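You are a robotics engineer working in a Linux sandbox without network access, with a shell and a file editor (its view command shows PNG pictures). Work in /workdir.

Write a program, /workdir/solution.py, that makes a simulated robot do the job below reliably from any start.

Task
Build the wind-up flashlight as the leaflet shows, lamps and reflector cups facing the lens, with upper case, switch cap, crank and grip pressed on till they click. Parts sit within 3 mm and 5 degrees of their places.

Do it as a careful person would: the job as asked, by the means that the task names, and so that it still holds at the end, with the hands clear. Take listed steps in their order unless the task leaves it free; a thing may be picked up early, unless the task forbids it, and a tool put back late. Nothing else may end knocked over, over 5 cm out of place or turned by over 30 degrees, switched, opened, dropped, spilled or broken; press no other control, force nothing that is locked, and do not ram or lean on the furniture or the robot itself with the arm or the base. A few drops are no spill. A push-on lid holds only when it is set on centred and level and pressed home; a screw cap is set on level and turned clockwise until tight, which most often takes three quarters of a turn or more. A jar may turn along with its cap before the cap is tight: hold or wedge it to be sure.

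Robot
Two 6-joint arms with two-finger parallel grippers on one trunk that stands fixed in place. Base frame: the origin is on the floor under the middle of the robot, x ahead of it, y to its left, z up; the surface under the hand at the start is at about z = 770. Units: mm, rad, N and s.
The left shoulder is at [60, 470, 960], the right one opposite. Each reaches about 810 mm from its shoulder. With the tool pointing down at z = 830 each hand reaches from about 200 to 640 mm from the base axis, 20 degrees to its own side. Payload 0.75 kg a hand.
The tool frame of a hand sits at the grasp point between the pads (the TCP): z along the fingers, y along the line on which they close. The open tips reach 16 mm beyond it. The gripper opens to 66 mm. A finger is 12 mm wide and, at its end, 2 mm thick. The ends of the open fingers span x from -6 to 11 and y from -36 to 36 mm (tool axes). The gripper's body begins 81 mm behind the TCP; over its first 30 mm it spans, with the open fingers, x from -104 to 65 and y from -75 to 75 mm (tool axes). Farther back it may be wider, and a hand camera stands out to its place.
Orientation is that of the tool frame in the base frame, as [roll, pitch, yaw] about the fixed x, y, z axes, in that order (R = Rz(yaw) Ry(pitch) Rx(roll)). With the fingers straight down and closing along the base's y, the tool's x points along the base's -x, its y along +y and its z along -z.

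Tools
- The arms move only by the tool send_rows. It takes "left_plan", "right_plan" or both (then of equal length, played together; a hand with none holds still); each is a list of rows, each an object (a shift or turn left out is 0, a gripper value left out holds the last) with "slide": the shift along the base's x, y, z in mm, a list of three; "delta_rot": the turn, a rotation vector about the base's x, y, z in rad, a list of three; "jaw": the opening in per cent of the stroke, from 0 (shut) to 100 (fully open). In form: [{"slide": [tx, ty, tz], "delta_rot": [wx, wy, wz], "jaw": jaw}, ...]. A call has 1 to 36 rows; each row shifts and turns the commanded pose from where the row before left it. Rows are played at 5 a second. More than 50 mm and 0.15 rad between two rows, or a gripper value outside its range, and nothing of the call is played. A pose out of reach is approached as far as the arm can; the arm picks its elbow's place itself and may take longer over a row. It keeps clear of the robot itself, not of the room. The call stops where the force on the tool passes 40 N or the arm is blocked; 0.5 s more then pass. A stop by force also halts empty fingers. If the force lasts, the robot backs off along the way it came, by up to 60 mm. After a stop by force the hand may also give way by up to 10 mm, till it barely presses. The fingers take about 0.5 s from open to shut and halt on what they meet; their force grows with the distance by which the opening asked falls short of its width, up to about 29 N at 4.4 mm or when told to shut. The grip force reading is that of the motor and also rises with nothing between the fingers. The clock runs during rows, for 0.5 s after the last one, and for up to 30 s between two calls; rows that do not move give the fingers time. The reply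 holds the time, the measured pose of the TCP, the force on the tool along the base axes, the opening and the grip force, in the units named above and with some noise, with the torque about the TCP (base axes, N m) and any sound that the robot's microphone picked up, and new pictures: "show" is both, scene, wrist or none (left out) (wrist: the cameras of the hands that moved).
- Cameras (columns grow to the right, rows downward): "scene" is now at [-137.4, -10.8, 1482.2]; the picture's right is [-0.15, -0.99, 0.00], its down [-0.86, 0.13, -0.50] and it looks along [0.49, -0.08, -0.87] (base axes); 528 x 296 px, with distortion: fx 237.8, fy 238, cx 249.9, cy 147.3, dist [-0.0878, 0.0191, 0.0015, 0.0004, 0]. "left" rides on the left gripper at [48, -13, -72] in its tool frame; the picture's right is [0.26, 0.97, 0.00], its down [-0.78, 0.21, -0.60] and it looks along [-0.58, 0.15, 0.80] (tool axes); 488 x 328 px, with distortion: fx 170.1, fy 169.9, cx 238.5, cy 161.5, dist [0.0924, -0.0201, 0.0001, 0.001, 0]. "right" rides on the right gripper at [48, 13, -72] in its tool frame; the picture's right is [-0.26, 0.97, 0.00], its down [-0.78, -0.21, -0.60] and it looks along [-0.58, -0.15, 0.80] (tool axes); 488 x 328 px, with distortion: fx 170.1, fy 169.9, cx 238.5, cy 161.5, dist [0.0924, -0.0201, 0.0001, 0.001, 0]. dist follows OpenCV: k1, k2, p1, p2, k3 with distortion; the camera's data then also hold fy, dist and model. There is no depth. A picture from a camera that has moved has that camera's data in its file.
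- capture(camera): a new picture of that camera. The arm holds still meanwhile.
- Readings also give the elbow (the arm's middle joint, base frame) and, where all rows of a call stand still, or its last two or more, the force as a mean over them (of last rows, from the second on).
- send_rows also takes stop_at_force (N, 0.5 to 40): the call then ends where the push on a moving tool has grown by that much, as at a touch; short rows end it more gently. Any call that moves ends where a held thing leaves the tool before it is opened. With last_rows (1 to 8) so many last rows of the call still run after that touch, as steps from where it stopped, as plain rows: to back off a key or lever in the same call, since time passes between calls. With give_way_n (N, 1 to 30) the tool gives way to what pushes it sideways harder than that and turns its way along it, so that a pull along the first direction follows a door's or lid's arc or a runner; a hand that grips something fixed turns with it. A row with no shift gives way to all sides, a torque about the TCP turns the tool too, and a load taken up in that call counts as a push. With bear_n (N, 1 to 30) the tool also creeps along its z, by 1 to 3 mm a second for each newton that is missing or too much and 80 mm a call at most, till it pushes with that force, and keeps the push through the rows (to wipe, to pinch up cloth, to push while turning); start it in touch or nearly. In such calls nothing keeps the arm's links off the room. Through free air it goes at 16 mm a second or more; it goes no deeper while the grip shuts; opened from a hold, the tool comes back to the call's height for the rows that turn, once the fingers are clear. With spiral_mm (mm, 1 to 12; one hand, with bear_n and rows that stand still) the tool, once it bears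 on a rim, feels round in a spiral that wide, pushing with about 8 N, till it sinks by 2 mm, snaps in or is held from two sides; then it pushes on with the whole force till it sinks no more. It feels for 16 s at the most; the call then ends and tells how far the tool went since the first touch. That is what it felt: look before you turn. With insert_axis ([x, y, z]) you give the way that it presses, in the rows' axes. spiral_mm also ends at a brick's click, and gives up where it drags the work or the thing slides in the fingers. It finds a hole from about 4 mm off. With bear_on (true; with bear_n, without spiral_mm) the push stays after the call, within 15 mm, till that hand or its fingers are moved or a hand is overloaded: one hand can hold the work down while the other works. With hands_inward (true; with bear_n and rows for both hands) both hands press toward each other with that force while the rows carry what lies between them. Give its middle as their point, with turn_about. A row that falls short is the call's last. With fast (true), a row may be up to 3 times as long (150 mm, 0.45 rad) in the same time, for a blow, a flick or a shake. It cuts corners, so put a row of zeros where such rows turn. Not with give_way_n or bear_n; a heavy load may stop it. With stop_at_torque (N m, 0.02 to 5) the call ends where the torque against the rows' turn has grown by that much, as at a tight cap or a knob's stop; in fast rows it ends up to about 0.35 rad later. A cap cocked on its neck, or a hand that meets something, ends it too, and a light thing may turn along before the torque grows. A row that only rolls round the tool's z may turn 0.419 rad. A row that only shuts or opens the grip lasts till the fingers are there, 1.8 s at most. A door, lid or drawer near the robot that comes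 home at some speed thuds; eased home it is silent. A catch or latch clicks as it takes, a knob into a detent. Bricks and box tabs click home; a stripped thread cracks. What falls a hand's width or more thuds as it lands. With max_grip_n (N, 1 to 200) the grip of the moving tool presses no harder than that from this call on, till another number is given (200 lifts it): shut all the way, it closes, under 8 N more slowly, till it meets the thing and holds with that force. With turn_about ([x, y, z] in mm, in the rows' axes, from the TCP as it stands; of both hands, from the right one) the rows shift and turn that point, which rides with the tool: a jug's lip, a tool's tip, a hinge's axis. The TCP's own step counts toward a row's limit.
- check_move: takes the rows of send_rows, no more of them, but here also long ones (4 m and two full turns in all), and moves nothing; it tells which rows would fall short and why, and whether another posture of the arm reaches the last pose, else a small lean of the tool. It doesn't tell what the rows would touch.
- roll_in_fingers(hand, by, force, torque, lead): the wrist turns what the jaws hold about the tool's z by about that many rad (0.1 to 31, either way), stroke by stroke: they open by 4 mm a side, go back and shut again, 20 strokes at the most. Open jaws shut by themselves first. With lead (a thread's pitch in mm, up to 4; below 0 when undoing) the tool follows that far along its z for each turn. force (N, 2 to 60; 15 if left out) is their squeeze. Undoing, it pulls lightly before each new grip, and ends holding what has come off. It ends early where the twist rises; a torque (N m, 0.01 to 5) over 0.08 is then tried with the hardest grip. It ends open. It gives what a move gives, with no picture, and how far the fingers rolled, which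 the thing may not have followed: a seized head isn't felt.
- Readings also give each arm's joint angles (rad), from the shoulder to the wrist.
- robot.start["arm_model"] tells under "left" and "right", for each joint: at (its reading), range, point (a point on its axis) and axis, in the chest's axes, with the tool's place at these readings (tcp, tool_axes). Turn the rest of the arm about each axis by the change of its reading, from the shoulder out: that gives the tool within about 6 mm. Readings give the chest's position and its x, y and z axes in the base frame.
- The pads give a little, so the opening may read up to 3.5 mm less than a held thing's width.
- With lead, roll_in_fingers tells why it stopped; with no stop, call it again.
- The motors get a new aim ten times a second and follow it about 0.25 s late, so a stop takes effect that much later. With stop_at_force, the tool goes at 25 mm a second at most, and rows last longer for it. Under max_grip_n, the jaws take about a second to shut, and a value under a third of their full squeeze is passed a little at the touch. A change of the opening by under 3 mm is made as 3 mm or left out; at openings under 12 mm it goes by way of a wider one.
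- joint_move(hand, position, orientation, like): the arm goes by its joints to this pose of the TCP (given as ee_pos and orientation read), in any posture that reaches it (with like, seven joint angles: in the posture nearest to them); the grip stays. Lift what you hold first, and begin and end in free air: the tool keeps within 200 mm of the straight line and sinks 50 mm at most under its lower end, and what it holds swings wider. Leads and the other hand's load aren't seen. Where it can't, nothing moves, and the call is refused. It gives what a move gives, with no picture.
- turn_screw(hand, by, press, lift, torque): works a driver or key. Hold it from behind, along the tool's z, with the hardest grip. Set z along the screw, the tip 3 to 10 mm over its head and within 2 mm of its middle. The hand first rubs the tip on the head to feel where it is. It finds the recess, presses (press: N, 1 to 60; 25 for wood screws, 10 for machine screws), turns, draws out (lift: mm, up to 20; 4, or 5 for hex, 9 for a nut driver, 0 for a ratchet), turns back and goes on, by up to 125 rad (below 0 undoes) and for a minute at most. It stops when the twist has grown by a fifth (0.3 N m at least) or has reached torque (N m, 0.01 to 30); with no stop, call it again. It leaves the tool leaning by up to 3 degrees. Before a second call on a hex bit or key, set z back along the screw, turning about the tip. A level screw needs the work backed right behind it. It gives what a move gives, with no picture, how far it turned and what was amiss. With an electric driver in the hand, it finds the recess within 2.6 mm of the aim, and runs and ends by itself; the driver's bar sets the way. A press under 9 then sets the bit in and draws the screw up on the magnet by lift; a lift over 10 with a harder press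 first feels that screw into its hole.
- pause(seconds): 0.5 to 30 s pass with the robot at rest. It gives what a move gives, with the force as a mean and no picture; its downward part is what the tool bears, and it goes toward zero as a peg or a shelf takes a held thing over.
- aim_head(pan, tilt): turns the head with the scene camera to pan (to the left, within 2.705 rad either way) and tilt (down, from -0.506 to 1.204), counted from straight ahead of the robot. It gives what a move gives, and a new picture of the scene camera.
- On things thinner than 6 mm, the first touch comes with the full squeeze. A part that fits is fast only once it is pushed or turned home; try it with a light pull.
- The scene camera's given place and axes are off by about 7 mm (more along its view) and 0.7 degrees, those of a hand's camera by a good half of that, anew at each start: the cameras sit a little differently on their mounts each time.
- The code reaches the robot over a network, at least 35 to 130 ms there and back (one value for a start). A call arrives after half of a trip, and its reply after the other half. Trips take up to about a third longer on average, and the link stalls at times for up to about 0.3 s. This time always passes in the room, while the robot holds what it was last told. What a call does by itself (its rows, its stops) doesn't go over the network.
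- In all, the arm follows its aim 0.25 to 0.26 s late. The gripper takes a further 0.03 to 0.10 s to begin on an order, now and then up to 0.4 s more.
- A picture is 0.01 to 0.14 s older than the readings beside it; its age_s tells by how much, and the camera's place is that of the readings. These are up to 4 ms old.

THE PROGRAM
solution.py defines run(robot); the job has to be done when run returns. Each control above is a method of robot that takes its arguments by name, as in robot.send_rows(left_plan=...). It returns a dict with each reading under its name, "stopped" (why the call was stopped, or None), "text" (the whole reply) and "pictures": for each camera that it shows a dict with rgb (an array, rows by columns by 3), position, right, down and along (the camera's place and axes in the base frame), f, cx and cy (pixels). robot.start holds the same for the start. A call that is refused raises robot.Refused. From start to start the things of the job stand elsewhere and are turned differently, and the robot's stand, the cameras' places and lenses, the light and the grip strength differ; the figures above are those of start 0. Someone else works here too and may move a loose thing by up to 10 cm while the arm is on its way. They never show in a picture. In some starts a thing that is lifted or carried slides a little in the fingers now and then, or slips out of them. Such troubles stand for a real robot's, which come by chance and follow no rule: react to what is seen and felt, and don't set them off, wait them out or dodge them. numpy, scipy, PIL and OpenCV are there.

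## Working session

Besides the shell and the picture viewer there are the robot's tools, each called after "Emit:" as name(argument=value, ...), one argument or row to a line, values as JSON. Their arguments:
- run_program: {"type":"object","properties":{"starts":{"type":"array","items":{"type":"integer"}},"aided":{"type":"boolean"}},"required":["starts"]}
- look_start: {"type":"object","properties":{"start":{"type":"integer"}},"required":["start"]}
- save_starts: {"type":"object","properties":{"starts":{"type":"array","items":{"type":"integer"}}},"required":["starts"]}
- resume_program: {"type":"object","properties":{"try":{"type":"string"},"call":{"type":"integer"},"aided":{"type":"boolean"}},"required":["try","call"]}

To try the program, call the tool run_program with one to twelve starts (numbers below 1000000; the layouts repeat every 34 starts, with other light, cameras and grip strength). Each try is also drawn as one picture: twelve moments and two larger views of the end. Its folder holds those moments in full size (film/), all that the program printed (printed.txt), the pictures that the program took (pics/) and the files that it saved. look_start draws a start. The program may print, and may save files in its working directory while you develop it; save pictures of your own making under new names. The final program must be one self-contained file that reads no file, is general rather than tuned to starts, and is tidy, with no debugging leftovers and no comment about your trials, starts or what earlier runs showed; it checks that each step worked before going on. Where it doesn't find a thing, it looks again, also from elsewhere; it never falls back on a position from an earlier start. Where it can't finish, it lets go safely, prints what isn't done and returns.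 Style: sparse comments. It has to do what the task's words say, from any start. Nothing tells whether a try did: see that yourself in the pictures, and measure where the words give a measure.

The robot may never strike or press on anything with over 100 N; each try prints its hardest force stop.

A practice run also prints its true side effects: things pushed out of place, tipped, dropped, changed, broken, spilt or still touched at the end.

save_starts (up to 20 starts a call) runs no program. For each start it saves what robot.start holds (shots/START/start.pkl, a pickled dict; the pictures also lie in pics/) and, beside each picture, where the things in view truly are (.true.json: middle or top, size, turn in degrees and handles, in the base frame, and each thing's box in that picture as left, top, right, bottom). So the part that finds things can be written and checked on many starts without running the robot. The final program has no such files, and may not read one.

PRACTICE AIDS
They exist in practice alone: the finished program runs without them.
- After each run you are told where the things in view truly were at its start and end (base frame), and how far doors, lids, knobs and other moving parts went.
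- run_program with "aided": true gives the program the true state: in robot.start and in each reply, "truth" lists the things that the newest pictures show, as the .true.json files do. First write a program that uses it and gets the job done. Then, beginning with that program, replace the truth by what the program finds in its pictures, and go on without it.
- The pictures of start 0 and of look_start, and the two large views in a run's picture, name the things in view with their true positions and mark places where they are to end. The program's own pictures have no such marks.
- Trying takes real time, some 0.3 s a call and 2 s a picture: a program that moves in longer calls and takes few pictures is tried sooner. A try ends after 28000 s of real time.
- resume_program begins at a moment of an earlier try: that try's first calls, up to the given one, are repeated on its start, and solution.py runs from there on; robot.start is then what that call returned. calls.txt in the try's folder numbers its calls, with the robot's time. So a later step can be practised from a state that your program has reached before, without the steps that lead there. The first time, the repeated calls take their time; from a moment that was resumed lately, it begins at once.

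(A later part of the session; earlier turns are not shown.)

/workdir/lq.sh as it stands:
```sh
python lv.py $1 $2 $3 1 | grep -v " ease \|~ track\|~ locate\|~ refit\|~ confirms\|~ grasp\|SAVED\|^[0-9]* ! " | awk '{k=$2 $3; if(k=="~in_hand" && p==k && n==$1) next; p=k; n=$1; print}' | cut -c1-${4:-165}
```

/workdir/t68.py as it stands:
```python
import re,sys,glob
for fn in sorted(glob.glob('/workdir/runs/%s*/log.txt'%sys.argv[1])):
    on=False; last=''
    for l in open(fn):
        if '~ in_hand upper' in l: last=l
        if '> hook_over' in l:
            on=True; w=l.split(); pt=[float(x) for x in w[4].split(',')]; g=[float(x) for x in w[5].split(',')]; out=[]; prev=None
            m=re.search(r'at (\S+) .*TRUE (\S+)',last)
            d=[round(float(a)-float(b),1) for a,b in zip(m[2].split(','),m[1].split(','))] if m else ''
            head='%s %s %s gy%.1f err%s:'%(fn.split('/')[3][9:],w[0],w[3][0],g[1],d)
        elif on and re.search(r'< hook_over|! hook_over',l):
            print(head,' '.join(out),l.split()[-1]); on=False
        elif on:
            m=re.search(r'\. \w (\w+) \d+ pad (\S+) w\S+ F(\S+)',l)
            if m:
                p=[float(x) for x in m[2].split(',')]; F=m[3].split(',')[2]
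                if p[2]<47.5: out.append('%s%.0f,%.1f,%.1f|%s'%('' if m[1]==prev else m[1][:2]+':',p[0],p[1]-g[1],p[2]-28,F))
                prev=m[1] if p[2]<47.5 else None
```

```bash
cd /workdir && sh lq.sh 046_172 407 631 175 | grep -v "is_free"
```

```text
407 < track True lamp board@49.8,-0.6,19.5 t0 TRUE 49.0,0.0,19.0 t0 mis 0.3,0.3,0.5
407 ==== DONE lamp board@49.8,-0.6,19.5 t0 TRUE 49.0,0.0,19.0 t0 mis 0.3,0.3,0.5
407 ==== BUILD reflector robot time 823 real 753 cpu 81 MB 342
413 ~ inspect reflector sup 0.49/0.32 n661 at 172.3,73.5,-2.8 t90.3  TRUE 171.0,73.0,-3.0 t90
413 ~ right_way_round reflector sup 0.49/0.32 n660 at 172.3,73.5,-2.8 t90 odds 2.41
413 < inspect True reflector@172.3,73.5,-2.8 t90 TRUE 171.0,73.0,-3.0 t90
419 > grasp right reflector@172.3,73.5,-2.8 t90 T(-11.0,0.0,22.4 l60) . 0.00
426 r lower 173.0,74.8,4.3 z 4.3|3 3.5|4 3.3|5 3.3|5 3.1|7 > 173.5,76.5 w54.2
430 PRINT reflector: the fingers are blocked
444 ~ inspect reflector sup 0.46/0.32 n661 at 172.4,73.4,-2.7 t90.0  TRUE 171.0,73.0,-3.0 t90
444 ~ right_way_round reflector sup 0.47/0.32 n660 at 172.4,73.4,-2.8 t90 odds 2.37
444 < inspect True reflector@172.4,73.4,-2.8 t90 TRUE 171.0,73.0,-3.0 t90
450 > grasp right reflector@172.4,73.4,-2.8 t90 T(-11.0,0.0,8.6 l60) . 0.00
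460 r lower 173.4,75.7,4.4 z 4.4|2 2.3|2 1.5|4 1.0|6 > 173.8,76.5 w54.0
463 PRINT reflector: the fingers are blocked
478 ~ inspect reflector sup 0.46/0.32 n658 at 172.3,73.5,-2.8 t90.0  TRUE 171.0,73.0,-3.0 t90
478 ~ right_way_round reflector sup 0.46/0.32 n657 at 172.3,73.5,-2.8 t90 odds 2.31
478 < inspect True reflector@172.3,73.5,-2.8 t90 TRUE 171.0,73.0,-3.0 t90
484 > grasp right reflector@172.3,73.5,-2.8 t90 T(-11.0,0.0,22.4 l60) . 0.00
491 r lower 172.2,73.6,3.0 z 3.0|2 1.4|2 -1.4|4 -1.7|6 > 174.1,76.5 w54.0
494 PRINT reflector: the fingers are blocked
507 ~ inspect reflector sup 0.44/0.32 n661 at 172.3,73.4,-3.0 t89.7  TRUE 171.0,73.0,-3.0 t90
507 ~ right_way_round reflector sup 0.46/0.32 n662 at 172.3,73.4,-3.0 t90 odds 2.25
507 < inspect True reflector@172.3,73.4,-3.0 t90 TRUE 171.0,73.0,-3.0 t90
513 > grasp right reflector@172.3,73.4,-3.0 t90 T(-11.0,0.0,8.6 l60) . 0.00
520 r lower 172.9,74.3,3.5 z 3.5|2 1.2|2 -1.2|2 -1.3|3 -2.5|3 -2.5|5 -2.7|5 -3.0|6 > 173.4,76.9 w54.0
532 r grip 172.9,76.6,-3.1 z -3.1|9 > 172.9,76.6 w46.8
535 > put_down right T(212.0,-120.0,31.0 l0)
538 ~ in_hand reflector sup 0.69/0.32 n229 at 212.1,-122.1,32.3 t179.6  TRUE 212.0,-121.0,32.0 t179
540 ~ in_hand reflector sup 0.74/0.32 n227 at 212.5,-119.3,25.9 t179.8  TRUE 212.0,-119.0,26.0 t179
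541 r lower 211.9,-119.9,20.2 z 20.2|1 18.3|3 16.6|2 13.5|2 13.0|2 13.0|6 > 212.7,-119.2 w46.8
549 r grip 213.1,-119.5,12.6 z 12.6|2 > 213.1,-119.5 w54.7
566 ~ inspect reflector sup 0.50/0.32 n757 at 211.7,-118.6,16.3 t179.8  TRUE 212.0,-119.0,15.0 t180
566 ~ right_way_round reflector sup 0.50/0.32 n756 at 211.7,-118.6,16.3 t0 odds 4.13
566 < inspect True reflector@211.7,-118.6,16.3 t0 TRUE 212.0,-119.0,15.0 t180
566 > grasp right reflector@211.7,-118.6,16.3 t0 T(6.9,0.0,36.0 l30) . 0.00
573 r lower 210.7,-119.4,32.2 z 32.2|2 30.2|1 28.5|0 26.6|1 25.1|1 22.7|2 > 210.9,-119.6 w53.8
579 r grip 210.8,-119.6,22.5 z 22.5|7 > 210.8,-119.6 w46.8
584 ~ in_hand reflector sup 0.36/0.32 n97 at 61.9,0.6,63.8 t0.7  TRUE 62.0,0.0,63.0 t180
586 ~ in_hand reflector sup 0.29/0.32 n97 at 63.9,-1.6,43.6 t0.4  TRUE 64.0,-2.0,42.0 t179
586 > descend right -11.9,-0.0,34.1 60.2,-0.2,3.5 0.00
594 r lower 58.3,0.1,42.4 z 42.4|1 39.7|1 39.1|1 35.1|1 33.2|2 30.6|1 27.7|3 27.0|4 27.0|6 > 58.8,-1.2 w46.8
602 < descend True
603 r lower 58.7,-1.2,26.9 z 26.9|6 26.9|6 26.9|5 26.9|6 26.8|7 26.8|8 26.8|8 26.7|7 26.6|9 > 57.7,1.9 w46.8
614 r grip 57.8,1.0,25.2 z 25.2|1 > 57.8,1.0 w50.8
631 < track True reflector@59.7,0.8,19.4 t1 TRUE 60.0,1.0,19.0 t180 mis 0.7,0.3,0.6
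631 ==== DONE reflector@59.7,0.8,19.4 t1 TRUE 60.0,1.0,19.0 t180 mis 0.7,0.3,0.6
631 ==== BUILD lens robot time 1276 real 1102 cpu 119 MB 342
```

```bash
cd /workdir && sh lq.sh 046_172 707 844 185 | grep -v "is_free"; python t68.py 046 2>&1 | tail -30 | cut -c1-170
```

```text
707 < track True first cell@33.3,15.7,13.3 t0 TRUE 33.0,16.0,14.0 t0 mis 0.3,-0.8,0.5
707 < track True second cell@33.4,-14.9,13.4 t1 TRUE 33.0,-15.0,14.0 t0 mis 0.1,-0.7,0.9
707 < track True drive gear@17.3,0.1,39.2 t1 TRUE 17.0,0.0,39.0 t0 mis 0.2,0.0,0.5
707 < track True lamp board@49.2,0.2,19.1 t1 TRUE 49.0,0.0,19.0 t0 mis 0.5,-0.0,0.7
707 < track True reflector@60.6,0.5,21.3 t1 TRUE 60.0,1.0,19.0 t180 mis 0.5,2.2,1.2
707 < track True lens@70.1,1.1,19.3 t0 TRUE 70.0,1.0,19.0 t0 mis 0.9,0.2,0.4
707 ==== BUILD upper case robot time 1438 real 1270 cpu 129 MB 342
713 ~ inspect upper case sup 0.43/0.18 n1268 at 0.3,-110.4,13.3 t0.1  TRUE -0.0,-110.0,13.0 t0
713 ~ right_way_round upper case sup 0.43/0.18 n1303 at 0.3,-110.4,13.3 t0 odds 3.00
713 < inspect True upper case@0.3,-110.4,13.3 t0 TRUE -0.0,-110.0,13.0 t0
713 > grasp right upper case@0.3,-110.4,13.3 t0 T(48.3,0.0,21.0 l38) . 0.00
721 r lower 39.8,-110.0,20.4 z 20.4|2 18.4|2 16.5|2 13.4|2 11.0|1 9.2|2 > 39.2,-110.5 w61.7
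727 r grip 38.4,-110.5,9.5 z 9.5|2 > 38.4,-110.5 w55.1
732 ~ in_hand upper case sup 0.42/0.18 n311 at 1.4,1.9,71.7 t0.2  TRUE 1.0,2.0,71.0 t1
734 ~ in_hand upper case sup 0.39/0.18 n310 at -2.7,-1.1,56.7 t0.2  TRUE -3.0,-1.0,56.0 t0
734 > hook_over right -13.9,-0.1,16.4 49.3,0.3,20.1 0.00
742 r lower 39.1,-5.5,46.3 z 46.3|0 49.5|2 46.3|-1 45.5|2 45.5|2 > 37.7,-5.4 w55.1
750 PRINT upper case: the hand does not get there
751 r grip 35.3,-1.7,46.0 z 46.0|2 > 35.3,-1.7 w55.1
756 r lower -41.3,-110.3,18.0 z 18.0|2 16.7|2 17.0|2 14.9|1 11.7|2 9.7|3 9.2|1 8.9|2 > -42.3,-111.6 w55.1
764 r grip -41.4,-111.4,8.3 z 8.3|1 > -41.4,-111.4 w62.1
775 ~ inspect upper case sup 0.36/0.18 n1294 at -81.5,-111.7,13.4 t0.2  TRUE -82.0,-112.0,13.0 t0
775 ~ right_way_round upper case sup 0.36/0.18 n1291 at -81.5,-111.7,13.4 t0 odds 6.02
775 < inspect True upper case@-81.5,-111.7,13.4 t0 TRUE -82.0,-112.0,13.0 t0
775 > grasp left upper case@-81.5,-111.7,13.4 t0 T(1.7,0.0,21.0 l38) . 0.00
782 l lower -69.4,-111.0,22.2 z 22.2|2 19.3|0 17.8|1 15.9|2 12.7|3 11.1|2 11.0|2 8.8|-0 > -70.6,-112.8 w61.9
792 l grip -68.9,-111.9,9.4 z 9.4|1 > -68.9,-111.9 w55.3
797 ~ in_hand upper case sup 0.40/0.18 n423 at -2.8,0.4,71.4 t0.7  TRUE -3.0,0.0,71.0 t1
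799 ~ in_hand upper case sup 0.46/0.18 n418 at 0.6,1.1,59.1 t0.5  TRUE 0.0,1.0,58.0 t1
799 > hook_over left 25.2,0.4,45.9 49.3,0.3,20.1 0.00
805 l lower 11.2,-4.0,49.2 z 49.2|1 46.2|1 43.4|2 > 11.0,-5.2 w55.3
812 l lower 11.7,0.9,42.2 z 42.2|1 39.4|1 38.3|2 36.7|4 35.7|4 > 12.1,1.0 w55.3
821 l lower 12.2,-0.2,33.9 z 33.9|1 32.3|0 31.3|2 31.2|4 30.5|7 > 12.4,0.1 w55.3
825 < hook_over True
826 l push 12.4,0.2,30.4 z 30.4|7 30.2|11 30.0|14 29.0|19 28.4|8 28.3|7 > 11.5,-0.0 w55.3 heard: snap
831 < push True
834 l grip 11.5,-0.4,28.3 z 28.3|-2 > 11.5,-0.4 w59.2
844 < track True upper case@-0.2,-0.7,33.6 t0 TRUE -1.0,-1.0,33.0 t0 mis 0.2,0.6,0.2
844 ==== DONE upper case@-0.2,-0.7,33.6 t0 TRUE -1.0,-1.0,33.0 t0 mis 0.2,0.6,0.2
844 ==== BUILD switch cap robot time 1663 real 1549 cpu 151 MB 342
164 579 r gy0.3 err[0.4, 0.5, -0.3]: se:40,-4.9,18.6|-1 lo:40,-5.3,16.2|-0 40,-3.5,15.8|2 se:39,0.1,15.5|0 39,0.2,15.5|0 39,0.2,15.9|-0 39,0.3,16.0|1 lo:39,0.2,13.4|1 37,
165 630 l gy-0.5 err[-1.3, -0.2, -0.5]: lo:-12,0.8,19.1|2 -12,1.1,17.7|2 -12,-0.1,14.2|1 -11,1.0,14.4|2 -12,0.1,12.7|-0 li:-12,0.4,13.4|1 se:-12,0.3,13.1|0 -11,0.2,13.1|1
166 540 l gy0.1 err[-0.5, 1.1, -0.9]: lo:26,3.7,17.4|1 25,4.8,14.5|2 se:27,-0.6,16.4|-2 26,0.2,17.7|-2 25,-1.2,14.4|-1 25,-1.5,14.8|-3 lo:27,-1.7,14.2|-0 25,-1.4,10.2|-1 
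168 649 r gy0.0 err[0.3, 0.0, -1.5]: lo:40,-5.4,17.4|-1 40,-5.0,15.9|1 se:40,0.4,16.5|1 lo:40,0.6,14.3|1 39,0.4,12.3|1 39,0.6,10.2|1 39,0.6,8.8|0 li:42,1.8,7.7|0 se:40,0.
170 589 l gy0.1 err[0.4, 1.1, -0.6]: lo:26,-4.9,19.3|0 26,-4.7,17.5|1 26,-4.7,16.3|1 se:26,0.2,17.2|-1 27,0.4,17.2|0 27,0.5,17.2|0 27,0.6,17.2|-1 lo:26,0.2,15.6|1 26,0.4,
171 569 l gy0.6 err[-0.3, 0.2, -0.6]: lo:25,-5.2,17.8|-1 25,-4.6,17.1|-0 25,-4.6,15.9|2 se:25,0.4,15.7|1 25,0.5,16.1|-0 lo:27,0.3,15.7|2 27,0.3,14.6|2 26,0.4,10.0|1 26,0.
172 734 r gy0.3 err[-0.3, 0.1, -0.6]: lo:39,-5.8,18.3|0 lo:39,-5.1,18.3|-1 38,-5.6,17.5|2 38,-5.7,17.5|2 se:35,-3.6,15.1|2 35,-3.3,16.6|1 34,-2.4,17.7|3 35,-2.1,17.9|2 th
172 799 l gy0.3 err[-0.5, -0.1, -1.2]: lo:11,-5.3,18.2|1 11,-5.5,15.4|2 se:12,-0.2,15.1|1 12,0.4,16.0|0 12,0.6,16.8|0 12,0.7,16.6|2 lo:12,0.6,14.2|1 12,0.3,11.4|1 11,0.5,
173 762 l gy0.0 err[0.3, 0.7, -0.5]: lo:9,-6.0,17.2|-1 10,-4.9,15.6|-0 se:11,0.9,16.2|0 11,0.9,16.2|-0 10,1.1,16.3|-0 10,1.1,16.3|0 lo:10,1.2,13.3|1 11,1.5,13.0|2 8,1.4,8
174 537 l gy0.1 err[0.1, 1.6, -0.1]: se:10,4.4,19.1|-1 lo:11,5.0,18.2|-0 11,5.0,17.9|0 10,4.4,16.5|-0 10,4.0,14.4|1 se:8,0.9,14.2|-3 8,0.6,14.9|-3 9,0.0,15.2|-2 10,-0.5,1
174 578 l gy0.1 err[-0.2, 1.3, -0.7]: se:8,-4.7,17.5|-2 se:9,-5.3,19.0|-2 10,-5.0,19.1|0 lo:10,-4.8,17.4|0 9,-5.0,14.0|0 se:11,0.4,17.7|0 13,0.4,16.5|6 14,1.0,16.6|3 12,0
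174 620 l gy0.1 err[0.0, 0.6, -0.3]: se:9,-4.9,18.6|-0 9,-4.4,19.0|-0 lo:9,-4.6,16.2|1 9,-5.0,13.5|1 se:11,0.7,15.5|0 12,0.9,12.4|1 10,1.3,14.3|-0 10,1.4,14.4|-1 lo:8,1.2
175 563 r gy0.1 err[0.3, 0.4, -1.1]: lo:24,-4.9,19.0|-0 24,-5.1,17.0|1 24,-5.2,15.5|1 se:24,-0.1,16.7|0 24,0.2,16.9|0 lo:23,0.2,15.6|2 23,0.1,13.7|2 23,0.2,12.0|4 23,0.1,
```

Emit:
run_program(
  starts=[176,177,178,179,180,181,182,183,184,185,186],
  aided=true,
)

```text
start 176: the program ran to its end; ended at 2566 s after 1073 calls; force stops 0; side effects: wt case on the floor; wt dynamo on the floor; wt gear on the floor; wt reflector on the floor; wt lens on the floor; wt cell is still touched; picture: runs/047_start176/film.png
truly, at the start (base frame, mm): dynamo middle [346.0, 172.0, 791.0], turned -82.0 degrees; storage cell middle [519.0, 170.0, 789.0], turned 142.0 degrees; storage cell middle [486.0, 233.0, 780.0], turned -155.0 degrees; small gear middle [418.0, 110.0, 788.0], turned -35.0 degrees; middle gear middle [531.0, 73.0, 782.0], turned -19.0 degrees; drive gear middle [350.0, 103.0, 792.0], turned -99.0 degrees; lamp board middle [470.0, -215.0, 794.0], turned -90.0 degrees; triple reflector middle [423.0, -373.0, 791.0], turned -31.0 degrees; front lens middle [470.0, -275.0, 794.0], turned -90.0 degrees; upper case middle [360.0, -80.0, 792.0], turned -90.0 degrees; switch cap middle [358.0, -347.0, 783.0], turned -100.0 degrees; winding crank middle [334.0, -281.0, 786.0], turned 146.0 degrees; crank grip middle [482.0, -189.0, 786.0], turned -76.0 degrees; assembly board middle [410.0, -80.0, 779.0], turned -90.0 degrees; lower case middle [470.0, -80.0, 796.0], turned -90.0 degrees; dead battery middle [348.0, 330.0, 798.0], turned 147.0 degrees
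truly, at the end (base frame, mm): upper case middle [360.0, -80.0, 792.0], turned -90.0 degrees; switch cap middle [358.0, -347.0, 783.0], turned -100.0 degrees; winding crank middle [335.0, -281.0, 786.0], turned 146.0 degrees; crank grip middle [482.0, -189.0, 786.0], turned -76.0 degrees; new white battery middle [312.0, 420.0, 798.0], turned 147.0 degrees; dead battery middle [348.0, 420.0, 798.0], turned 147.0 degrees; new white battery middle [312.0, 375.0, 798.0], turned 147.0 degrees; dead battery middle [348.0, 375.0, 798.0], turned 147.0 degrees; new white battery middle [312.0, 330.0, 798.0], turned 147.0 degrees; battery stand middle [330.0, 375.0, 781.0], turned -90.0 degrees; dead battery middle [348.0, 330.0, 798.0], turned 147.0 degrees; test battery box middle [592.0, -430.0, 791.0], turned -95.0 degrees; untested alkaline battery middle [589.0, -417.0, 779.0], turned 157.0 degrees; untested alkaline battery middle [592.0, -456.0, 779.0], turned 17.0 degrees; untested alkaline battery middle [600.0, -395.0, 779.0], turned -3.0 degrees; flat battery box middle [608.0, -285.0, 791.0], turned -81.0 degrees
truly, parts that move: tester contact spring slides from 0 (shut) to 3 (open) mm: -0 at the start, -0 to -0 on the way, -0 at the end
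small gear: the small gear does not find its seat
Stopped: the small gear was not found. Not mounted: small gear, upper case, switch cap, crank, grip
dyna:56 firs:106 seco:101 smal:53 midd:56 driv:58 lamp:43 refl:48 lens:46 calls 1073 real 2764 cpu 241

start 177: the program ran to its end; ended at 2068 s after 1048 calls; force stops 0; side effects: none; picture: runs/047_start177/film.png
truly, at the start (base frame, mm): dynamo middle [406.0, 177.0, 791.0], turned 98.0 degrees; storage cell middle [572.0, 334.0, 780.0], turned 137.0 degrees; small gear middle [536.0, 208.0, 788.0], turned -78.0 degrees; middle gear middle [463.0, 129.0, 786.0], turned 22.0 degrees; drive gear middle [502.0, 283.0, 792.0], turned 77.0 degrees; lamp board middle [570.0, -115.0, 794.0], turned -90.0 degrees; triple reflector middle [644.0, -250.0, 776.0], turned -27.0 degrees; front lens middle [570.0, -175.0, 794.0], turned -90.0 degrees; upper case middle [460.0, 20.0, 792.0], turned -90.0 degrees; switch cap middle [569.0, -85.0, 783.0], turned 41.0 degrees; winding crank middle [435.0, -87.0, 786.0], turned 14.0 degrees; crank grip middle [408.0, -27.0, 786.0], turned -6.0 degrees; assembly board middle [510.0, 20.0, 779.0], turned -90.0 degrees; lower case middle [570.0, 20.0, 796.0], turned -90.0 degrees; new white battery middle [412.0, 430.0, 798.0], turned 147.0 degrees; dead battery middle [448.0, 430.0, 798.0], turned 147.0 degrees
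truly, at the end (base frame, mm): front lens middle [570.0, -50.0, 798.0], turned -89.0 degrees; upper case middle [570.0, 21.0, 812.0], turned -89.0 degrees; winding crank middle [567.0, -23.0, 832.0], turned 85.0 degrees; crank grip middle [565.0, -50.0, 843.0], turned 164.0 degrees; battery stand middle [430.0, 475.0, 781.0], turned -90.0 degrees; test battery box middle [692.0, -330.0, 791.0], turned -95.0 degrees
truly, parts that move: test key slides from 0 (shut) to 2 (open) mm: -0 at the start, -0 to -0 on the way, -0 at the end
crank: the fingers are blocked
crank: the fingers are blocked
crank: the fingers are blocked
crank: the fingers are blocked
The flashlight is built.
dyna:48 firs:45 seco:48 smal:57 midd:49 driv:59 lamp:67 refl:69 lens:55 uppe:110 swit:69 cran:247 grip:64 calls 1048 real 2044 cpu 213

start 178: the program ran to its end; ended at 2062 s after 1060 calls; force stops 0; side effects: none; picture: runs/047_start178/film.png
truly, at the start (base frame, mm): dynamo middle [632.0, 148.0, 782.0], turned 57.0 degrees; storage cell middle [504.0, 122.0, 789.0], turned -38.0 degrees; storage cell middle [532.0, 332.0, 780.0], turned 49.0 degrees; small gear middle [527.0, 204.0, 788.0], turned 30.0 degrees; middle gear middle [481.0, 315.0, 781.0], turned 165.0 degrees; drive gear middle [431.0, 250.0, 792.0], turned 65.0 degrees; lamp board middle [570.0, -115.0, 794.0], turned -90.0 degrees; triple reflector middle [403.0, -237.0, 794.0], turned 172.0 degrees; front lens middle [570.0, -175.0, 794.0], turned -90.0 degrees; upper case middle [460.0, 20.0, 792.0], turned -90.0 degrees; switch cap middle [509.0, -77.0, 783.0], turned 102.0 degrees; winding crank middle [480.0, -219.0, 786.0], turned 170.0 degrees; crank grip middle [542.0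, -276.0, 777.0], turned -109.0 degrees; assembly board middle [510.0, 20.0, 779.0], turned -90.0 degrees; lower case middle [570.0, 20.0, 796.0], turned -90.0 degrees; battery stand middle [430.0, 475.0, 781.0], turned -90.0 degrees
truly, at the end (base frame, mm): upper case middle [571.0, 21.0, 812.0], turned -89.0 degrees; switch cap middle [572.0, -31.0, 824.0], turned 48.0 degrees; winding crank middle [570.0, -22.0, 833.0], turned 89.0 degrees; crank grip middle [569.0, -50.0, 843.0], turned -32.0 degrees; new white battery middle [412.0, 475.0, 798.0], turned 147.0 degrees; new white battery middle [412.0, 520.0, 798.0], turned 147.0 degrees; dead battery middle [448.0, 475.0, 798.0], turned 147.0 degrees; battery stand middle [430.0, 475.0, 781.0], turned -90.0 degrees
The flashlight is built.
dyna:53 firs:45 seco:46 smal:53 midd:46 driv:55 lamp:143 refl:91 lens:70 uppe:69 swit:58 cran:153 grip:114 calls 1060 real 1965 cpu 213

start 179: the program ran to its end; ended at 1959 s after 960 calls; force stops 0; side effects: none; picture: runs/047_start179/film.png
truly, at the start (base frame, mm): dynamo middle [394.0, 331.0, 791.0], turned -176.0 degrees; storage cell middle [418.0, 224.0, 789.0], turned 126.0 degrees; storage cell middle [421.0, 436.0, 780.0], turned -12.0 degrees; small gear middle [443.0, 290.0, 788.0], turned -165.0 degrees; middle gear middle [529.0, 356.0, 783.0], turned -71.0 degrees; drive gear middle [527.0, 276.0, 790.0], turned 101.0 degrees; lamp board middle [470.0, -15.0, 794.0], turned -90.0 degrees; triple reflector middle [414.0, -121.0, 794.0], turned 106.0 degrees; front lens middle [470.0, -75.0, 794.0], turned -90.0 degrees; upper case middle [360.0, 120.0, 792.0], turned -90.0 degrees; switch cap middle [419.0,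 -181.0, 774.0], turned 63.0 degrees; winding crank middle [333.0, -169.0, 782.0], turned -160.0 degrees; assembly board middle [410.0, 120.0, 779.0], turned -90.0 degrees; lower case middle [470.0, 120.0, 796.0], turned -90.0 degrees; dead battery middle [348.0, 530.0, 798.0], turned 147.0 degrees; new white battery middle [312.0, 530.0, 798.0], turned 147.0 degrees
truly, at the end (base frame, mm): upper case middle [472.0, 122.0, 812.0], turned -89.0 degrees; switch cap middle [473.0, 70.0, 824.0], turned 77.0 degrees; winding crank middle [470.0, 79.0, 833.0], turned 89.0 degrees; crank grip middle [469.0, 51.0, 843.0], turned 82.0 degrees; new white battery middle [312.0, 530.0, 798.0], turned 147.0 degrees; new white battery middle [312.0, 575.0, 798.0], turned 147.0 degrees; dead battery middle [348.0, 575.0, 798.0], turned 147.0 degrees; battery stand middle [330.0, 575.0, 781.0], turned -90.0 degrees; new white battery middle [312.0, 620.0, 798.0], turned 147.0 degrees; dead battery middle [348.0, 620.0, 798.0], turned 147.0 degrees; sponge middle [615.0, -480.0, 786.0]; rechargeable battery box middle [625.0, -366.0, 791.0], turned -104.0 degrees; rechargeable battery middle [626.0, -390.0, 779.0], turned 168.0 degrees; assembly board middle [411.0, 121.0, 779.0], turned -90.0 degrees; test battery box middle [592.0, -230.0, 791.0], turned -95.0 degrees; lower case middle [472.0, 122.0, 796.0], turned -90.0 degrees
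truly, parts that move: test key slides from 0 (shut) to 2 (open) mm: -0 at the start, -0 to -0 on the way, -0 at the end
The flashlight is built.
dyna:48 firs:50 seco:49 smal:53 midd:52 driv:54 lamp:52 refl:104 lens:62 uppe:69 swit:104 cran:111 grip:92 calls 960 real 1865 cpu 228

start 180: the program ran to its end; ended at 2115 s after 1153 calls; force stops 0; side effects: none; picture: runs/047_start180/film.png
truly, at the start (base frame, mm): dynamo middle [583.0, 163.0, 782.0], turned 20.0 degrees; storage cell middle [335.0, 19.0, 777.0], turned -89.0 degrees; storage cell middle [522.0, 136.0, 789.0], turned 101.0 degrees; small gear middle [534.0, 303.0, 779.0], turned 85.0 degrees; middle gear middle [385.0, 216.0, 786.0], turned -77.0 degrees; drive gear middle [495.0, 89.0, 792.0], turned 90.0 degrees; lamp board middle [520.0, -165.0, 794.0], turned -90.0 degrees; triple reflector middle [456.0, -181.0, 794.0], turned 114.0 degrees; front lens middle [520.0, -225.0, 794.0], turned -90.0 degrees; upper case middle [410.0, -30.0, 792.0], turned -90.0 degrees; switch cap middle [579.0, -244.0, 774.0], turned -102.0 degrees; winding crank middle [451.0, -305.0, 786.0], turned -172.0 degrees; crank grip middle [373.0, -331.0, 777.0], turned -115.0 degrees; assembly board middle [460.0, -30.0, 779.0], turned -90.0 degrees; lower case middle [520.0, -30.0, 796.0], turned -90.0 degrees; new white battery middle [362.0, 380.0, 798.0], turned 147.0 degrees
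truly, at the end (base frame, mm): upper case middle [521.0, -29.0, 812.0], turned -90.0 degrees; winding crank middle [523.0, -73.0, 833.0], turned 95.0 degrees; battery stand middle [380.0, 425.0, 781.0], turned -90.0 degrees; test battery box middle [642.0, -380.0, 791.0], turned -95.0 degrees; untested alkaline battery middle [650.0, -345.0, 779.0], turned -3.0 degrees; rechargeable battery box middle [675.0, -516.0, 791.0], turned -104.0 degrees
truly, parts that move: test key slides from 0 (shut) to 2 (open) mm: -0 at the start, -0 to -0 on the way, -0 at the end
upper case: the hand does not get there
crank: the crank is not in the fingers as it should be
The flashlight is built.
dyna:54 firs:89 seco:51 smal:58 midd:59 driv:57 lamp:52 refl:59 lens:62 uppe:228 swit:55 cran:201 grip:63 calls 1153 real 2041 cpu 203

start 181: the program ran to its end; ended at 1735 s after 921 calls; force stops 0; side effects: none; picture: runs/047_start181/film.png
truly, at the start (base frame, mm): dynamo middle [371.0, 104.0, 791.0], turned -142.0 degrees; storage cell middle [392.0, 184.0, 789.0], turned -54.0 degrees; storage cell middle [499.0, 226.0, 789.0], turned 93.0 degrees; small gear middle [427.0, 232.0, 788.0], turned -150.0 degrees; middle gear middle [296.0, 158.0, 784.0], turned 122.0 degrees; drive gear middle [452.0, 111.0, 792.0], turned 74.0 degrees; lamp board middle [470.0, -165.0, 794.0], turned -90.0 degrees; triple reflector middle [492.0, -267.0, 794.0], turned -68.0 degrees; front lens middle [470.0, -225.0, 794.0], turned -90.0 degrees; upper case middle [308.0, -32.0, 791.0], turned -90.0 degrees; switch cap middle [393.0, -188.0, 783.0], turned -84.0 degrees; winding crank middle [322.0, -324.0, 782.0], turned 92.0 degrees; crank grip middle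 [526.0, -328.0, 777.0], turned -65.0 degrees; assembly board middle [410.0, -30.0, 779.0], turned -90.0 degrees; lower case middle [470.0, -30.0, 796.0], turned -90.0 degrees; new white battery middle [312.0, 380.0, 798.0], turned 147.0 degrees
truly, at the end (base frame, mm): dynamo middle [471.0, 24.0, 795.0], turned -132.0 degrees; storage cell middle [486.0, -63.0, 793.0], turned -9.0 degrees; small gear middle [471.0, 3.0, 805.0], turned 39.0 degrees; middle gear middle [471.0, -21.0, 808.0], turned -112.0 degrees; drive gear middle [471.0, -47.0, 818.0], turned 157.0 degrees; lamp board middle [471.0, -79.0, 798.0], turned -90.0 degrees; triple reflector middle [471.0, -90.0, 798.0], turned -90.0 degrees; front lens middle [471.0, -100.0, 798.0], turned -90.0 degrees; upper case middle [471.0, -29.0, 812.0], turned -90.0 degrees; switch cap middle [471.0, -81.0, 824.0], turned -81.0 degrees; winding crank middle [474.0, -72.0, 833.0], turned 95.0 degrees; crank grip middle [478.0, -100.0, 843.0], turned -86.0 degrees; battery stand middle [330.0, 425.0, 781.0], turned -90.0 degrees; test battery box middle [592.0, -380.0, 791.0], turned -95.0 degrees; untested alkaline battery middle [592.0, -406.0, 779.0], turned 17.0 degrees; untested alkaline battery middle [589.0, -367.0, 779.0], turned 157.0 degrees
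truly, parts that move: test key slides from 0 (shut) to 2 (open) mm: -0 at the start, -0 to -0 on the way, -0 at the end
The flashlight is built.
dyna:52 firs:45 seco:96 smal:53 midd:58 driv:56 lamp:55 refl:56 lens:55 uppe:84 swit:52 cran:96 grip:100 calls 921 real 1685 cpu 174

start 182: the program ran to its end; ended at 2238 s after 1145 calls; force stops 0; side effects: none; picture: runs/047_start182/film.png
truly, at the start (base frame, mm): dynamo middle [483.0, -39.0, 791.0], turned -178.0 degrees; storage cell middle [419.0, -10.0, 789.0], turned -50.0 degrees; storage cell middle [589.0, 198.0, 789.0], turned -2.0 degrees; small gear middle [549.0, 248.0, 779.0], turned 150.0 degrees; middle gear middle [411.0, 181.0, 786.0], turned 155.0 degrees; drive gear middle [554.0, 61.0, 792.0], turned -135.0 degrees; lamp board middle [570.0, -215.0, 794.0], turned -90.0 degrees; triple reflector middle [634.0, -51.0, 785.0], turned 10.0 degrees; front lens middle [570.0, -275.0, 794.0], turned -90.0 degrees; upper case middle [451.0, -145.0, 792.0], turned -48.0 degrees; switch cap middle [617.0, -371.0, 774.0], turned 172.0 degrees; winding crank middle [644.0, -232.0, 779.0], turned -88.0 degrees; crank grip middle [469.0, -280.0, 786.0], turned -24.0 degrees; assembly board middle [510.0, -80.0, 779.0], turned -90.0 degrees; lower case middle [570.0, -80.0, 796.0], turned -90.0 degrees; flat battery box middle [708.0, -285.0, 791.0], turned -81.0 degrees
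truly, at the end (base frame, mm): drive gear middle [571.0, -98.0, 818.0], turned -154.0 degrees; upper case middle [571.0, -80.0, 812.0], turned -90.0 degrees; winding crank middle [572.0, -123.0, 833.0], turned 93.0 degrees; crank grip middle [573.0, -151.0, 843.0], turned -106.0 degrees; new white battery middle [412.0, 420.0, 798.0], turned 147.0 degrees; new white battery middle [412.0, 375.0, 798.0], turned 147.0 degrees; new white battery middle [412.0, 330.0, 798.0], turned 147.0 degrees; dead battery middle [448.0, 420.0, 798.0], turned 147.0 degrees; dead battery middle [448.0, 375.0, 798.0], turned 147.0 degrees; battery stand middle [430.0, 375.0, 781.0], turned -90.0 degrees; dead battery middle [448.0, 330.0, 798.0], turned 147.0 degrees
truly, parts that move: test key slides from 0 (shut) to 2 (open) mm: -0 at the start, -0 to -0 on the way, -0 at the end
The flashlight is built.
dyna:51 firs:107 seco:54 smal:92 midd:91 driv:106 lamp:59 refl:115 lens:56 uppe:141 swit:50 cran:106 grip:54 calls 1145 real 2070 cpu 193

start 183: the program ran to its end; ended at 1676 s after 883 calls; force stops 0; side effects: none; picture: runs/047_start183/film.png
truly, at the start (base frame, mm): dynamo middle [310.0, 189.0, 791.0], turned -107.0 degrees; storage cell middle [483.0, 177.0, 789.0], turned 174.0 degrees; storage cell middle [425.0, 382.0, 780.0], turned 134.0 degrees; small gear middle [459.0, 340.0, 788.0], turned 174.0 degrees; middle gear middle [322.0, -103.0, 786.0], turned 38.0 degrees; drive gear middle [358.0, 225.0, 792.0], turned 82.0 degrees; lamp board middle [470.0, -65.0, 794.0], turned -90.0 degrees; triple reflector middle [467.0, -228.0, 791.0], turned 22.0 degrees; front lens middle [470.0, -125.0, 794.0], turned -90.0 degrees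; upper case middle [346.0, 40.0, 792.0], turned 92.0 degrees; switch cap middle [533.0, -131.0, 774.0], turned -83.0 degrees; winding crank middle [385.0, -87.0, 786.0], turned 93.0 degrees; crank grip middle [320.0, -162.0, 786.0], turned 46.0 degrees; flashlight leaflet middle [654.0, 210.0, 903.0], turned -94.0 degrees; dead battery middle [348.0, 480.0, 798.0], turned 147.0 degrees; assembly board middle [410.0, 70.0, 779.0], turned -90.0 degrees
truly, at the end (base frame, mm): upper case middle [470.0, 71.0, 812.0], turned -89.0 degrees; switch cap middle [471.0, 19.0, 824.0], turned -41.0 degrees; winding crank middle [473.0, 28.0, 833.0], turned 95.0 degrees; crank grip middle [476.0, 0.0, 843.0], turned -70.0 degrees; new white battery middle [312.0, 480.0, 798.0], turned 147.0 degrees; dead battery middle [348.0, 480.0, 798.0], turned 147.0 degrees; new white battery middle [312.0, 525.0, 798.0], turned 147.0 degrees; dead battery middle [348.0, 525.0, 798.0], turned 147.0 degrees; battery stand middle [330.0, 525.0, 781.0], turned -90.0 degrees; new white battery middle [312.0, 570.0, 798.0], turned 147.0 degrees; dead battery middle [348.0, 570.0, 798.0], turned 147.0 degrees; untested alkaline battery middle [592.0, -306.0, 779.0], turned 17.0 degrees; rechargeable battery box middle [625.0, -416.0, 791.0], turned -104.0 degrees; test battery box middle [592.0, -280.0, 791.0], turned -95.0 degrees; rechargeable battery middle [626.0, -440.0, 779.0], turned 168.0 degrees; sponge middle [615.0, -530.0, 786.0]
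The flashlight is built.
dyna:48 firs:50 seco:51 smal:52 midd:56 driv:68 lamp:82 refl:61 lens:60 uppe:73 swit:54 cran:108 grip:59 calls 883 real 1644 cpu 148

start 184: the program ran to its end; ended at 2679 s after 1432 calls; force stops 0; side effects: none; picture: runs/047_start184/film.png
truly, at the start (base frame, mm): dynamo middle [585.0, -55.0, 782.0], turned -109.0 degrees; storage cell middle [590.0, 160.0, 777.0], turned -92.0 degrees; storage cell middle [487.0, 283.0, 780.0], turned -150.0 degrees; small gear middle [488.0, 219.0, 788.0], turned 2.0 degrees; middle gear middle [383.0, 236.0, 786.0], turned -135.0 degrees; drive gear middle [344.0, 111.0, 790.0], turned 82.0 degrees; lamp board middle [520.0, -165.0, 794.0], turned -90.0 degrees; triple reflector middle [590.0, -117.0, 776.0], turned 8.0 degrees; front lens middle [520.0, -225.0, 794.0], turned -90.0 degrees; upper case middle [410.0, -30.0, 792.0], turned -90.0 degrees; switch cap middle [461.0, -87.0, 783.0], turned 125.0 degrees; winding crank middle [425.0, -176.0, 786.0], turned -105.0 degrees; crank grip middle [509.0, -320.0, 777.0], turned -119.0 degrees; assembly board middle [460.0, -30.0, 779.0], turned -90.0 degrees; new white battery middle [362.0, 380.0, 798.0], turned 147.0 degrees; lower case middle [520.0, -30.0, 796.0], turned -90.0 degrees
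truly, at the end (base frame, mm): storage cell middle [506.0, -63.0, 793.0], turned -170.0 degrees; lamp board middle [522.0, -79.0, 798.0], turned -89.0 degrees; upper case middle [521.0, -29.0, 812.0], turned -89.0 degrees; switch cap middle [521.0, -81.0, 824.0], turned 118.0 degrees; winding crank middle [521.0, -72.0, 833.0], turned 89.0 degrees; battery stand middle [380.0, 425.0, 781.0], turned -90.0 degrees; test battery box middle [642.0, -380.0, 791.0], turned -95.0 degrees; untested alkaline battery middle [650.0, -345.0, 779.0], turned -3.0 degrees; rechargeable battery box middle [675.0, -516.0, 791.0], turned -104.0 degrees
truly, parts that move: test key slides from 0 (shut) to 2 (open) mm: -0 at the start, -0 to -0 on the way, -0 at the end
upper case: the hand does not get there
upper case: the upper case does not find its seat
upper case: stopped in row 7 (right hand): the held thing left the tool; the commanded pose is now t
The flashlight is built.
dyna:50 firs:149 seco:116 smal:57 midd:47 driv:61 lamp:61 refl:171 lens:56 uppe:340 swit:54 cran:103 grip:103 calls 1432 real 2515 cpu 250

start 185: the program ran to its end; ended at 1656 s after 868 calls; force stops 0; side effects: none; picture: runs/047_start185/film.png
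truly, at the start (base frame, mm): dynamo middle [536.0, -33.0, 791.0], turned -9.0 degrees; storage cell middle [482.0, 180.0, 789.0], turned 124.0 degrees; storage cell middle [475.0, 334.0, 789.0], turned 100.0 degrees; small gear middle [548.0, 308.0, 788.0], turned -137.0 degrees; middle gear middle [587.0, 145.0, 781.0], turned -99.0 degrees; drive gear middle [403.0, 349.0, 792.0], turned 165.0 degrees; lamp board middle [520.0, -65.0, 794.0], turned -90.0 degrees; triple reflector middle [404.0, 15.0, 794.0], turned -81.0 degrees; front lens middle [520.0, -125.0, 794.0], turned -90.0 degrees; upper case middle [390.0, 130.0, 792.0], turned -104.0 degrees; winding crank middle [497.0, -180.0, 786.0], turned -114.0 degrees; crank grip middle [353.0, -200.0, 786.0], turned -178.0 degrees; assembly board middle [460.0, 70.0, 779.0], turned -90.0 degrees; lower case middle [520.0, 70.0, 796.0], turned -90.0 degrees; flat battery box middle [658.0, -135.0, 791.0], turned -81.0 degrees; test battery box middle [642.0, -280.0, 791.0], turned -95.0 degrees
truly, at the end (base frame, mm): upper case middle [520.0, 70.0, 812.0], turned -89.0 degrees; switch cap middle [521.0, 18.0, 824.0], turned 58.0 degrees; winding crank middle [520.0, 27.0, 833.0], turned 91.0 degrees; crank grip middle [521.0, -1.0, 843.0], turned -158.0 degrees; battery stand middle [380.0, 525.0, 781.0], turned -90.0 degrees; untested alkaline battery middle [642.0, -306.0, 779.0], turned 17.0 degrees; test battery box middle [642.0, -280.0, 791.0], turned -95.0 degrees; rechargeable battery box middle [675.0, -416.0, 791.0], turned -104.0 degrees; sponge middle [665.0, -530.0, 786.0]
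truly, parts that move: test key slides from 0 (shut) to 2 (open) mm: -0 at the start, -0 to -0 on the way, -0 at the end
The flashlight is built.
dyna:44 firs:46 seco:43 smal:53 midd:45 driv:57 lamp:65 refl:79 lens:55 uppe:75 swit:59 cran:112 grip:74 calls 868 real 1639 cpu 155

start 186: the program ran to its end; ended at 1735 s after 926 calls; force stops 0; side effects: none; picture: runs/047_start186/film.png
truly, at the start (base frame, mm): dynamo middle [517.0, 136.0, 791.0], turned -155.0 degrees; storage cell middle [443.0, 86.0, 789.0], turned -98.0 degrees; storage cell middle [415.0, 303.0, 780.0], turned -147.0 degrees; small gear middle [431.0, 163.0, 788.0], turned -42.0 degrees; middle gear middle [347.0, 121.0, 786.0], turned 2.0 degrees; drive gear middle [319.0, 222.0, 792.0], turned 36.0 degrees; lamp board middle [470.0, -165.0, 794.0], turned -90.0 degrees; triple reflector middle [380.0, -335.0, 781.0], turned -32.0 degrees; front lens middle [470.0, -225.0, 794.0], turned -90.0 degrees; upper case middle [360.0, -30.0, 792.0], turned -90.0 degrees; switch cap middle [415.0, -159.0, 783.0], turned 147.0 degrees; winding crank middle [351.0, -162.0, 786.0], turned 13.0 degrees; crank grip middle [379.0, -270.0, 786.0], turned 17.0 degrees; assembly board middle [410.0, -30.0, 779.0], turned -90.0 degrees; lower case middle [470.0, -30.0, 796.0], turned -90.0 degrees; new white battery middle [312.0, 380.0, 798.0], turned 147.0 degrees
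truly, at the end (base frame, mm): dynamo middle [470.0, 22.0, 795.0], turned -158.0 degrees; storage cell middle [485.0, -64.0, 793.0], turned 50.0 degrees; small gear middle [471.0, 2.0, 805.0], turned -18.0 degrees; middle gear middle [471.0, -22.0, 808.0], turned -170.0 degrees; drive gear middle [470.0, -48.0, 818.0], turned -173.0 degrees; lamp board middle [471.0, -80.0, 798.0], turned -90.0 degrees; triple reflector middle [471.0, -90.0, 798.0], turned -90.0 degrees; front lens middle [471.0, -101.0, 798.0], turned 91.0 degrees; upper case middle [470.0, -30.0, 812.0], turned -89.0 degrees; switch cap middle [471.0, -82.0, 824.0], turned 151.0 degrees; winding crank middle [473.0, -73.0, 833.0], turned 95.0 degrees; crank grip middle [475.0, -101.0, 843.0], turned 139.0 degrees; new white battery middle [312.0, 425.0, 798.0], turned 147.0 degrees; new white battery middle [312.0, 470.0, 798.0], turned 147.0 degrees; new white battery middle [312.0, 380.0, 798.0], turned 147.0 degrees; dead battery middle [348.0, 425.0, 798.0], turned 147.0 degrees
second cell: the hand does not get there
The flashlight is built.
dyna:49 firs:56 seco:98 smal:50 midd:53 driv:57 lamp:55 refl:62 lens:49 uppe:112 swit:59 cran:108 grip:56 calls 926 real 1687 cpu 151
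```

```bash
cd /workdir && grep "====\|PRINT\|LOOSEN" runs/047_start176/log.txt | cut -c1-130 | tail -12; N=$(grep "DONE lens" runs/047_start176/log.txt | awk '{print $1}'); sh lq.sh 047_176 $N $((N+110)) 190
```

```text
 413 ==== DONE middle gear@-8.1,-0.5,28.9 t1 TRUE -8.0,0.0,29.0 t0 y-62.0 mis 0.3,-0.0,0.5
 413 ==== BUILD drive gear robot time 828 real 834 cpu 89 MB 342
 471 ==== DONE drive gear@17.6,0.1,39.2 t0 TRUE 17.0,0.0,39.0 t0 y-146.0 mis 0.2,-0.0,0.4
 471 ==== BUILD lamp board robot time 930 real 916 cpu 95 MB 342
 514 ==== DONE lamp board@50.2,0.1,19.6 t0 TRUE 50.0,0.0,19.0 t0 y-90.0 mis 0.6,0.5,0.3
 514 ==== BUILD reflector robot time 1016 real 1012 cpu 103 MB 342
 562 ==== DONE reflector@60.1,1.3,19.9 t1 TRUE 60.0,1.0,19.0 t0 y-89.0 mis 1.0,0.8,0.6
 562 ==== BUILD lens robot time 1114 real 1110 cpu 118 MB 342
 608 ==== DONE lens@70.7,0.4,19.4 t0 TRUE 70.0,1.0,19.0 t0 y-90.0 mis 0.1,0.5,0.3
 622  ==== BUILD small gear robot time 1249 real 1226 cpu 133 MB 342
 700  PRINT small gear: the small gear does not find its seat
1071 PRINT Stopped: the small gear was not found. Not mounted: small gear, upper case, switch cap, crank, grip
608 < track True lens@70.7,0.4,19.4 t0 TRUE 70.0,1.0,19.0 t0 mis 0.1,0.5,0.3
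608 ==== DONE lens@70.7,0.4,19.4 t0 TRUE 70.0,1.0,19.0 t0 mis 0.1,0.5,0.3
608 > review
615 < track True dynamo@-52.2,-0.2,15.7 t1 TRUE -53.0,0.0,16.0 t0 mis 0.1,0.1,0.9
615 < track True small gear@-34.0,7.1,27.1 t2 TRUE -34.0,7.0,26.0 t3 mis 7.5,0.8,2.2
615 < track True middle gear@-8.3,-0.4,28.9 t0 TRUE -8.0,0.0,29.0 t0 mis 0.5,-0.1,0.5
622 < track True first cell@33.3,15.7,13.5 t0 TRUE 33.0,16.0,14.0 t0 mis 0.6,-0.6,0.2
622 < track True second cell@34.3,-15.2,13.7 t1 TRUE 34.0,-14.0,14.0 t0 mis 0.4,-0.4,1.1
622 < track True drive gear@17.9,0.1,39.7 t0 TRUE 18.0,0.0,39.0 t0 mis 0.0,0.5,0.2
622 < track True lamp board@49.6,0.8,20.0 t0 TRUE 49.0,1.0,19.0 t0 mis 0.8,0.9,0.5
622 < track True reflector@60.8,1.1,22.1 t1 TRUE 60.0,1.0,19.0 t0 mis 0.8,3.1,0.7
622 < track True lens@70.6,0.5,20.0 t0 TRUE 70.0,1.0,19.0 t0 mis 0.5,1.0,0.4
622 ==== BUILD small gear robot time 1249 real 1226 cpu 133 MB 342
629 < track True small gear@-34.1,7.2,27.1 t2 TRUE -34.0,7.0,26.0 t3 mis 7.6,1.0,2.2
629 > grasp right small gear@-34.1,7.2,27.1 t2 T(4.6,0.0,25.2 l23) 11.60 0.00
638 r lower -34.6,8.2,38.7 z 38.7|0 36.1|2 34.1|0 30.9|1 28.8|1 > -34.6,8.2 w17.1
643 r grip -34.8,8.4,28.3 z 28.3|2 > -34.8,8.4 w9.4
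648 ~ in_hand small gear sup 0.08/0.26 n99 at -29.5,-1.4,53.8 t0.4  TRUE -30.0,-1.0,53.0 t1
650 ~ in_hand small gear sup 0.10/0.26 n93 at -30.7,-0.0,41.7 t0.3  TRUE -31.0,0.0,42.0 t1
650 > descend right 5.7,0.0,25.5 -32.5,-0.2,17.2 -0.00
658 r lower -34.5,0.6,35.7 z 35.7|2 35.8|4 35.8|1 35.7|6 > -34.0,0.9 w9.4
662 r feel_round -42.7,-4.1,35.0 z 35.0|4 > -42.7,-4.1 w9.4 the right tool went since the first touch: [-5.2, 8.5, -0.6]
662 < descend False
666 ~ in_hand small gear sup 0.10/0.26 n102 at -29.8,-1.0,54.8 t0.1  TRUE -30.0,-1.0,55.0 t1
668 ~ in_hand small gear sup 0.11/0.26 n93 at -29.5,-0.4,43.3 t0.3  TRUE -30.0,0.0,43.0 t2
668 > descend right 5.7,0.0,25.5 -32.5,-0.2,17.2 -0.00
675 r lower -34.1,0.4,35.6 z 35.6|1 35.3|5 35.2|5 35.1|7 > -34.9,1.1 w9.4
679 r feel_round -26.4,4.3,34.7 z 34.7|6 > -26.4,4.3 w9.4 the right tool went since the first touch: [3.0, -8.4, -0.4]
679 < descend False
684 ~ in_hand small gear sup 0.09/0.26 n99 at -32.2,-2.0,56.4 t0.3  TRUE -32.0,-2.0,56.0 t2
686 ~ in_hand small gear sup 0.10/0.26 n96 at -29.7,0.7,44.0 t0.1  TRUE -30.0,1.0,44.0 t2
686 > descend right 5.7,0.0,25.4 -32.5,-0.2,17.2 -0.00
693 r lower -33.9,0.3,35.2 z 35.2|2 35.1|2 35.2|4 35.0|8 > -34.4,1.3 w9.4
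697 r feel_round -24.8,3.7,34.6 z 34.6|6 > -24.8,3.7 w9.4 the right tool went since the first touch: [2.6, -9.5, -0.4]
697 < descend False
700 PRINT small gear: the small gear does not find its seat
701 r grip -26.0,2.9,44.2 z 44.2|-1 > -26.0,2.9 w9.4
706 r lower -151.8,-112.6,33.9 z 33.9|9 > -151.8,-112.6 w9.4
710 r grip -145.7,-111.7,32.2 z 32.2|0 > -145.7,-111.7 w18.5
```

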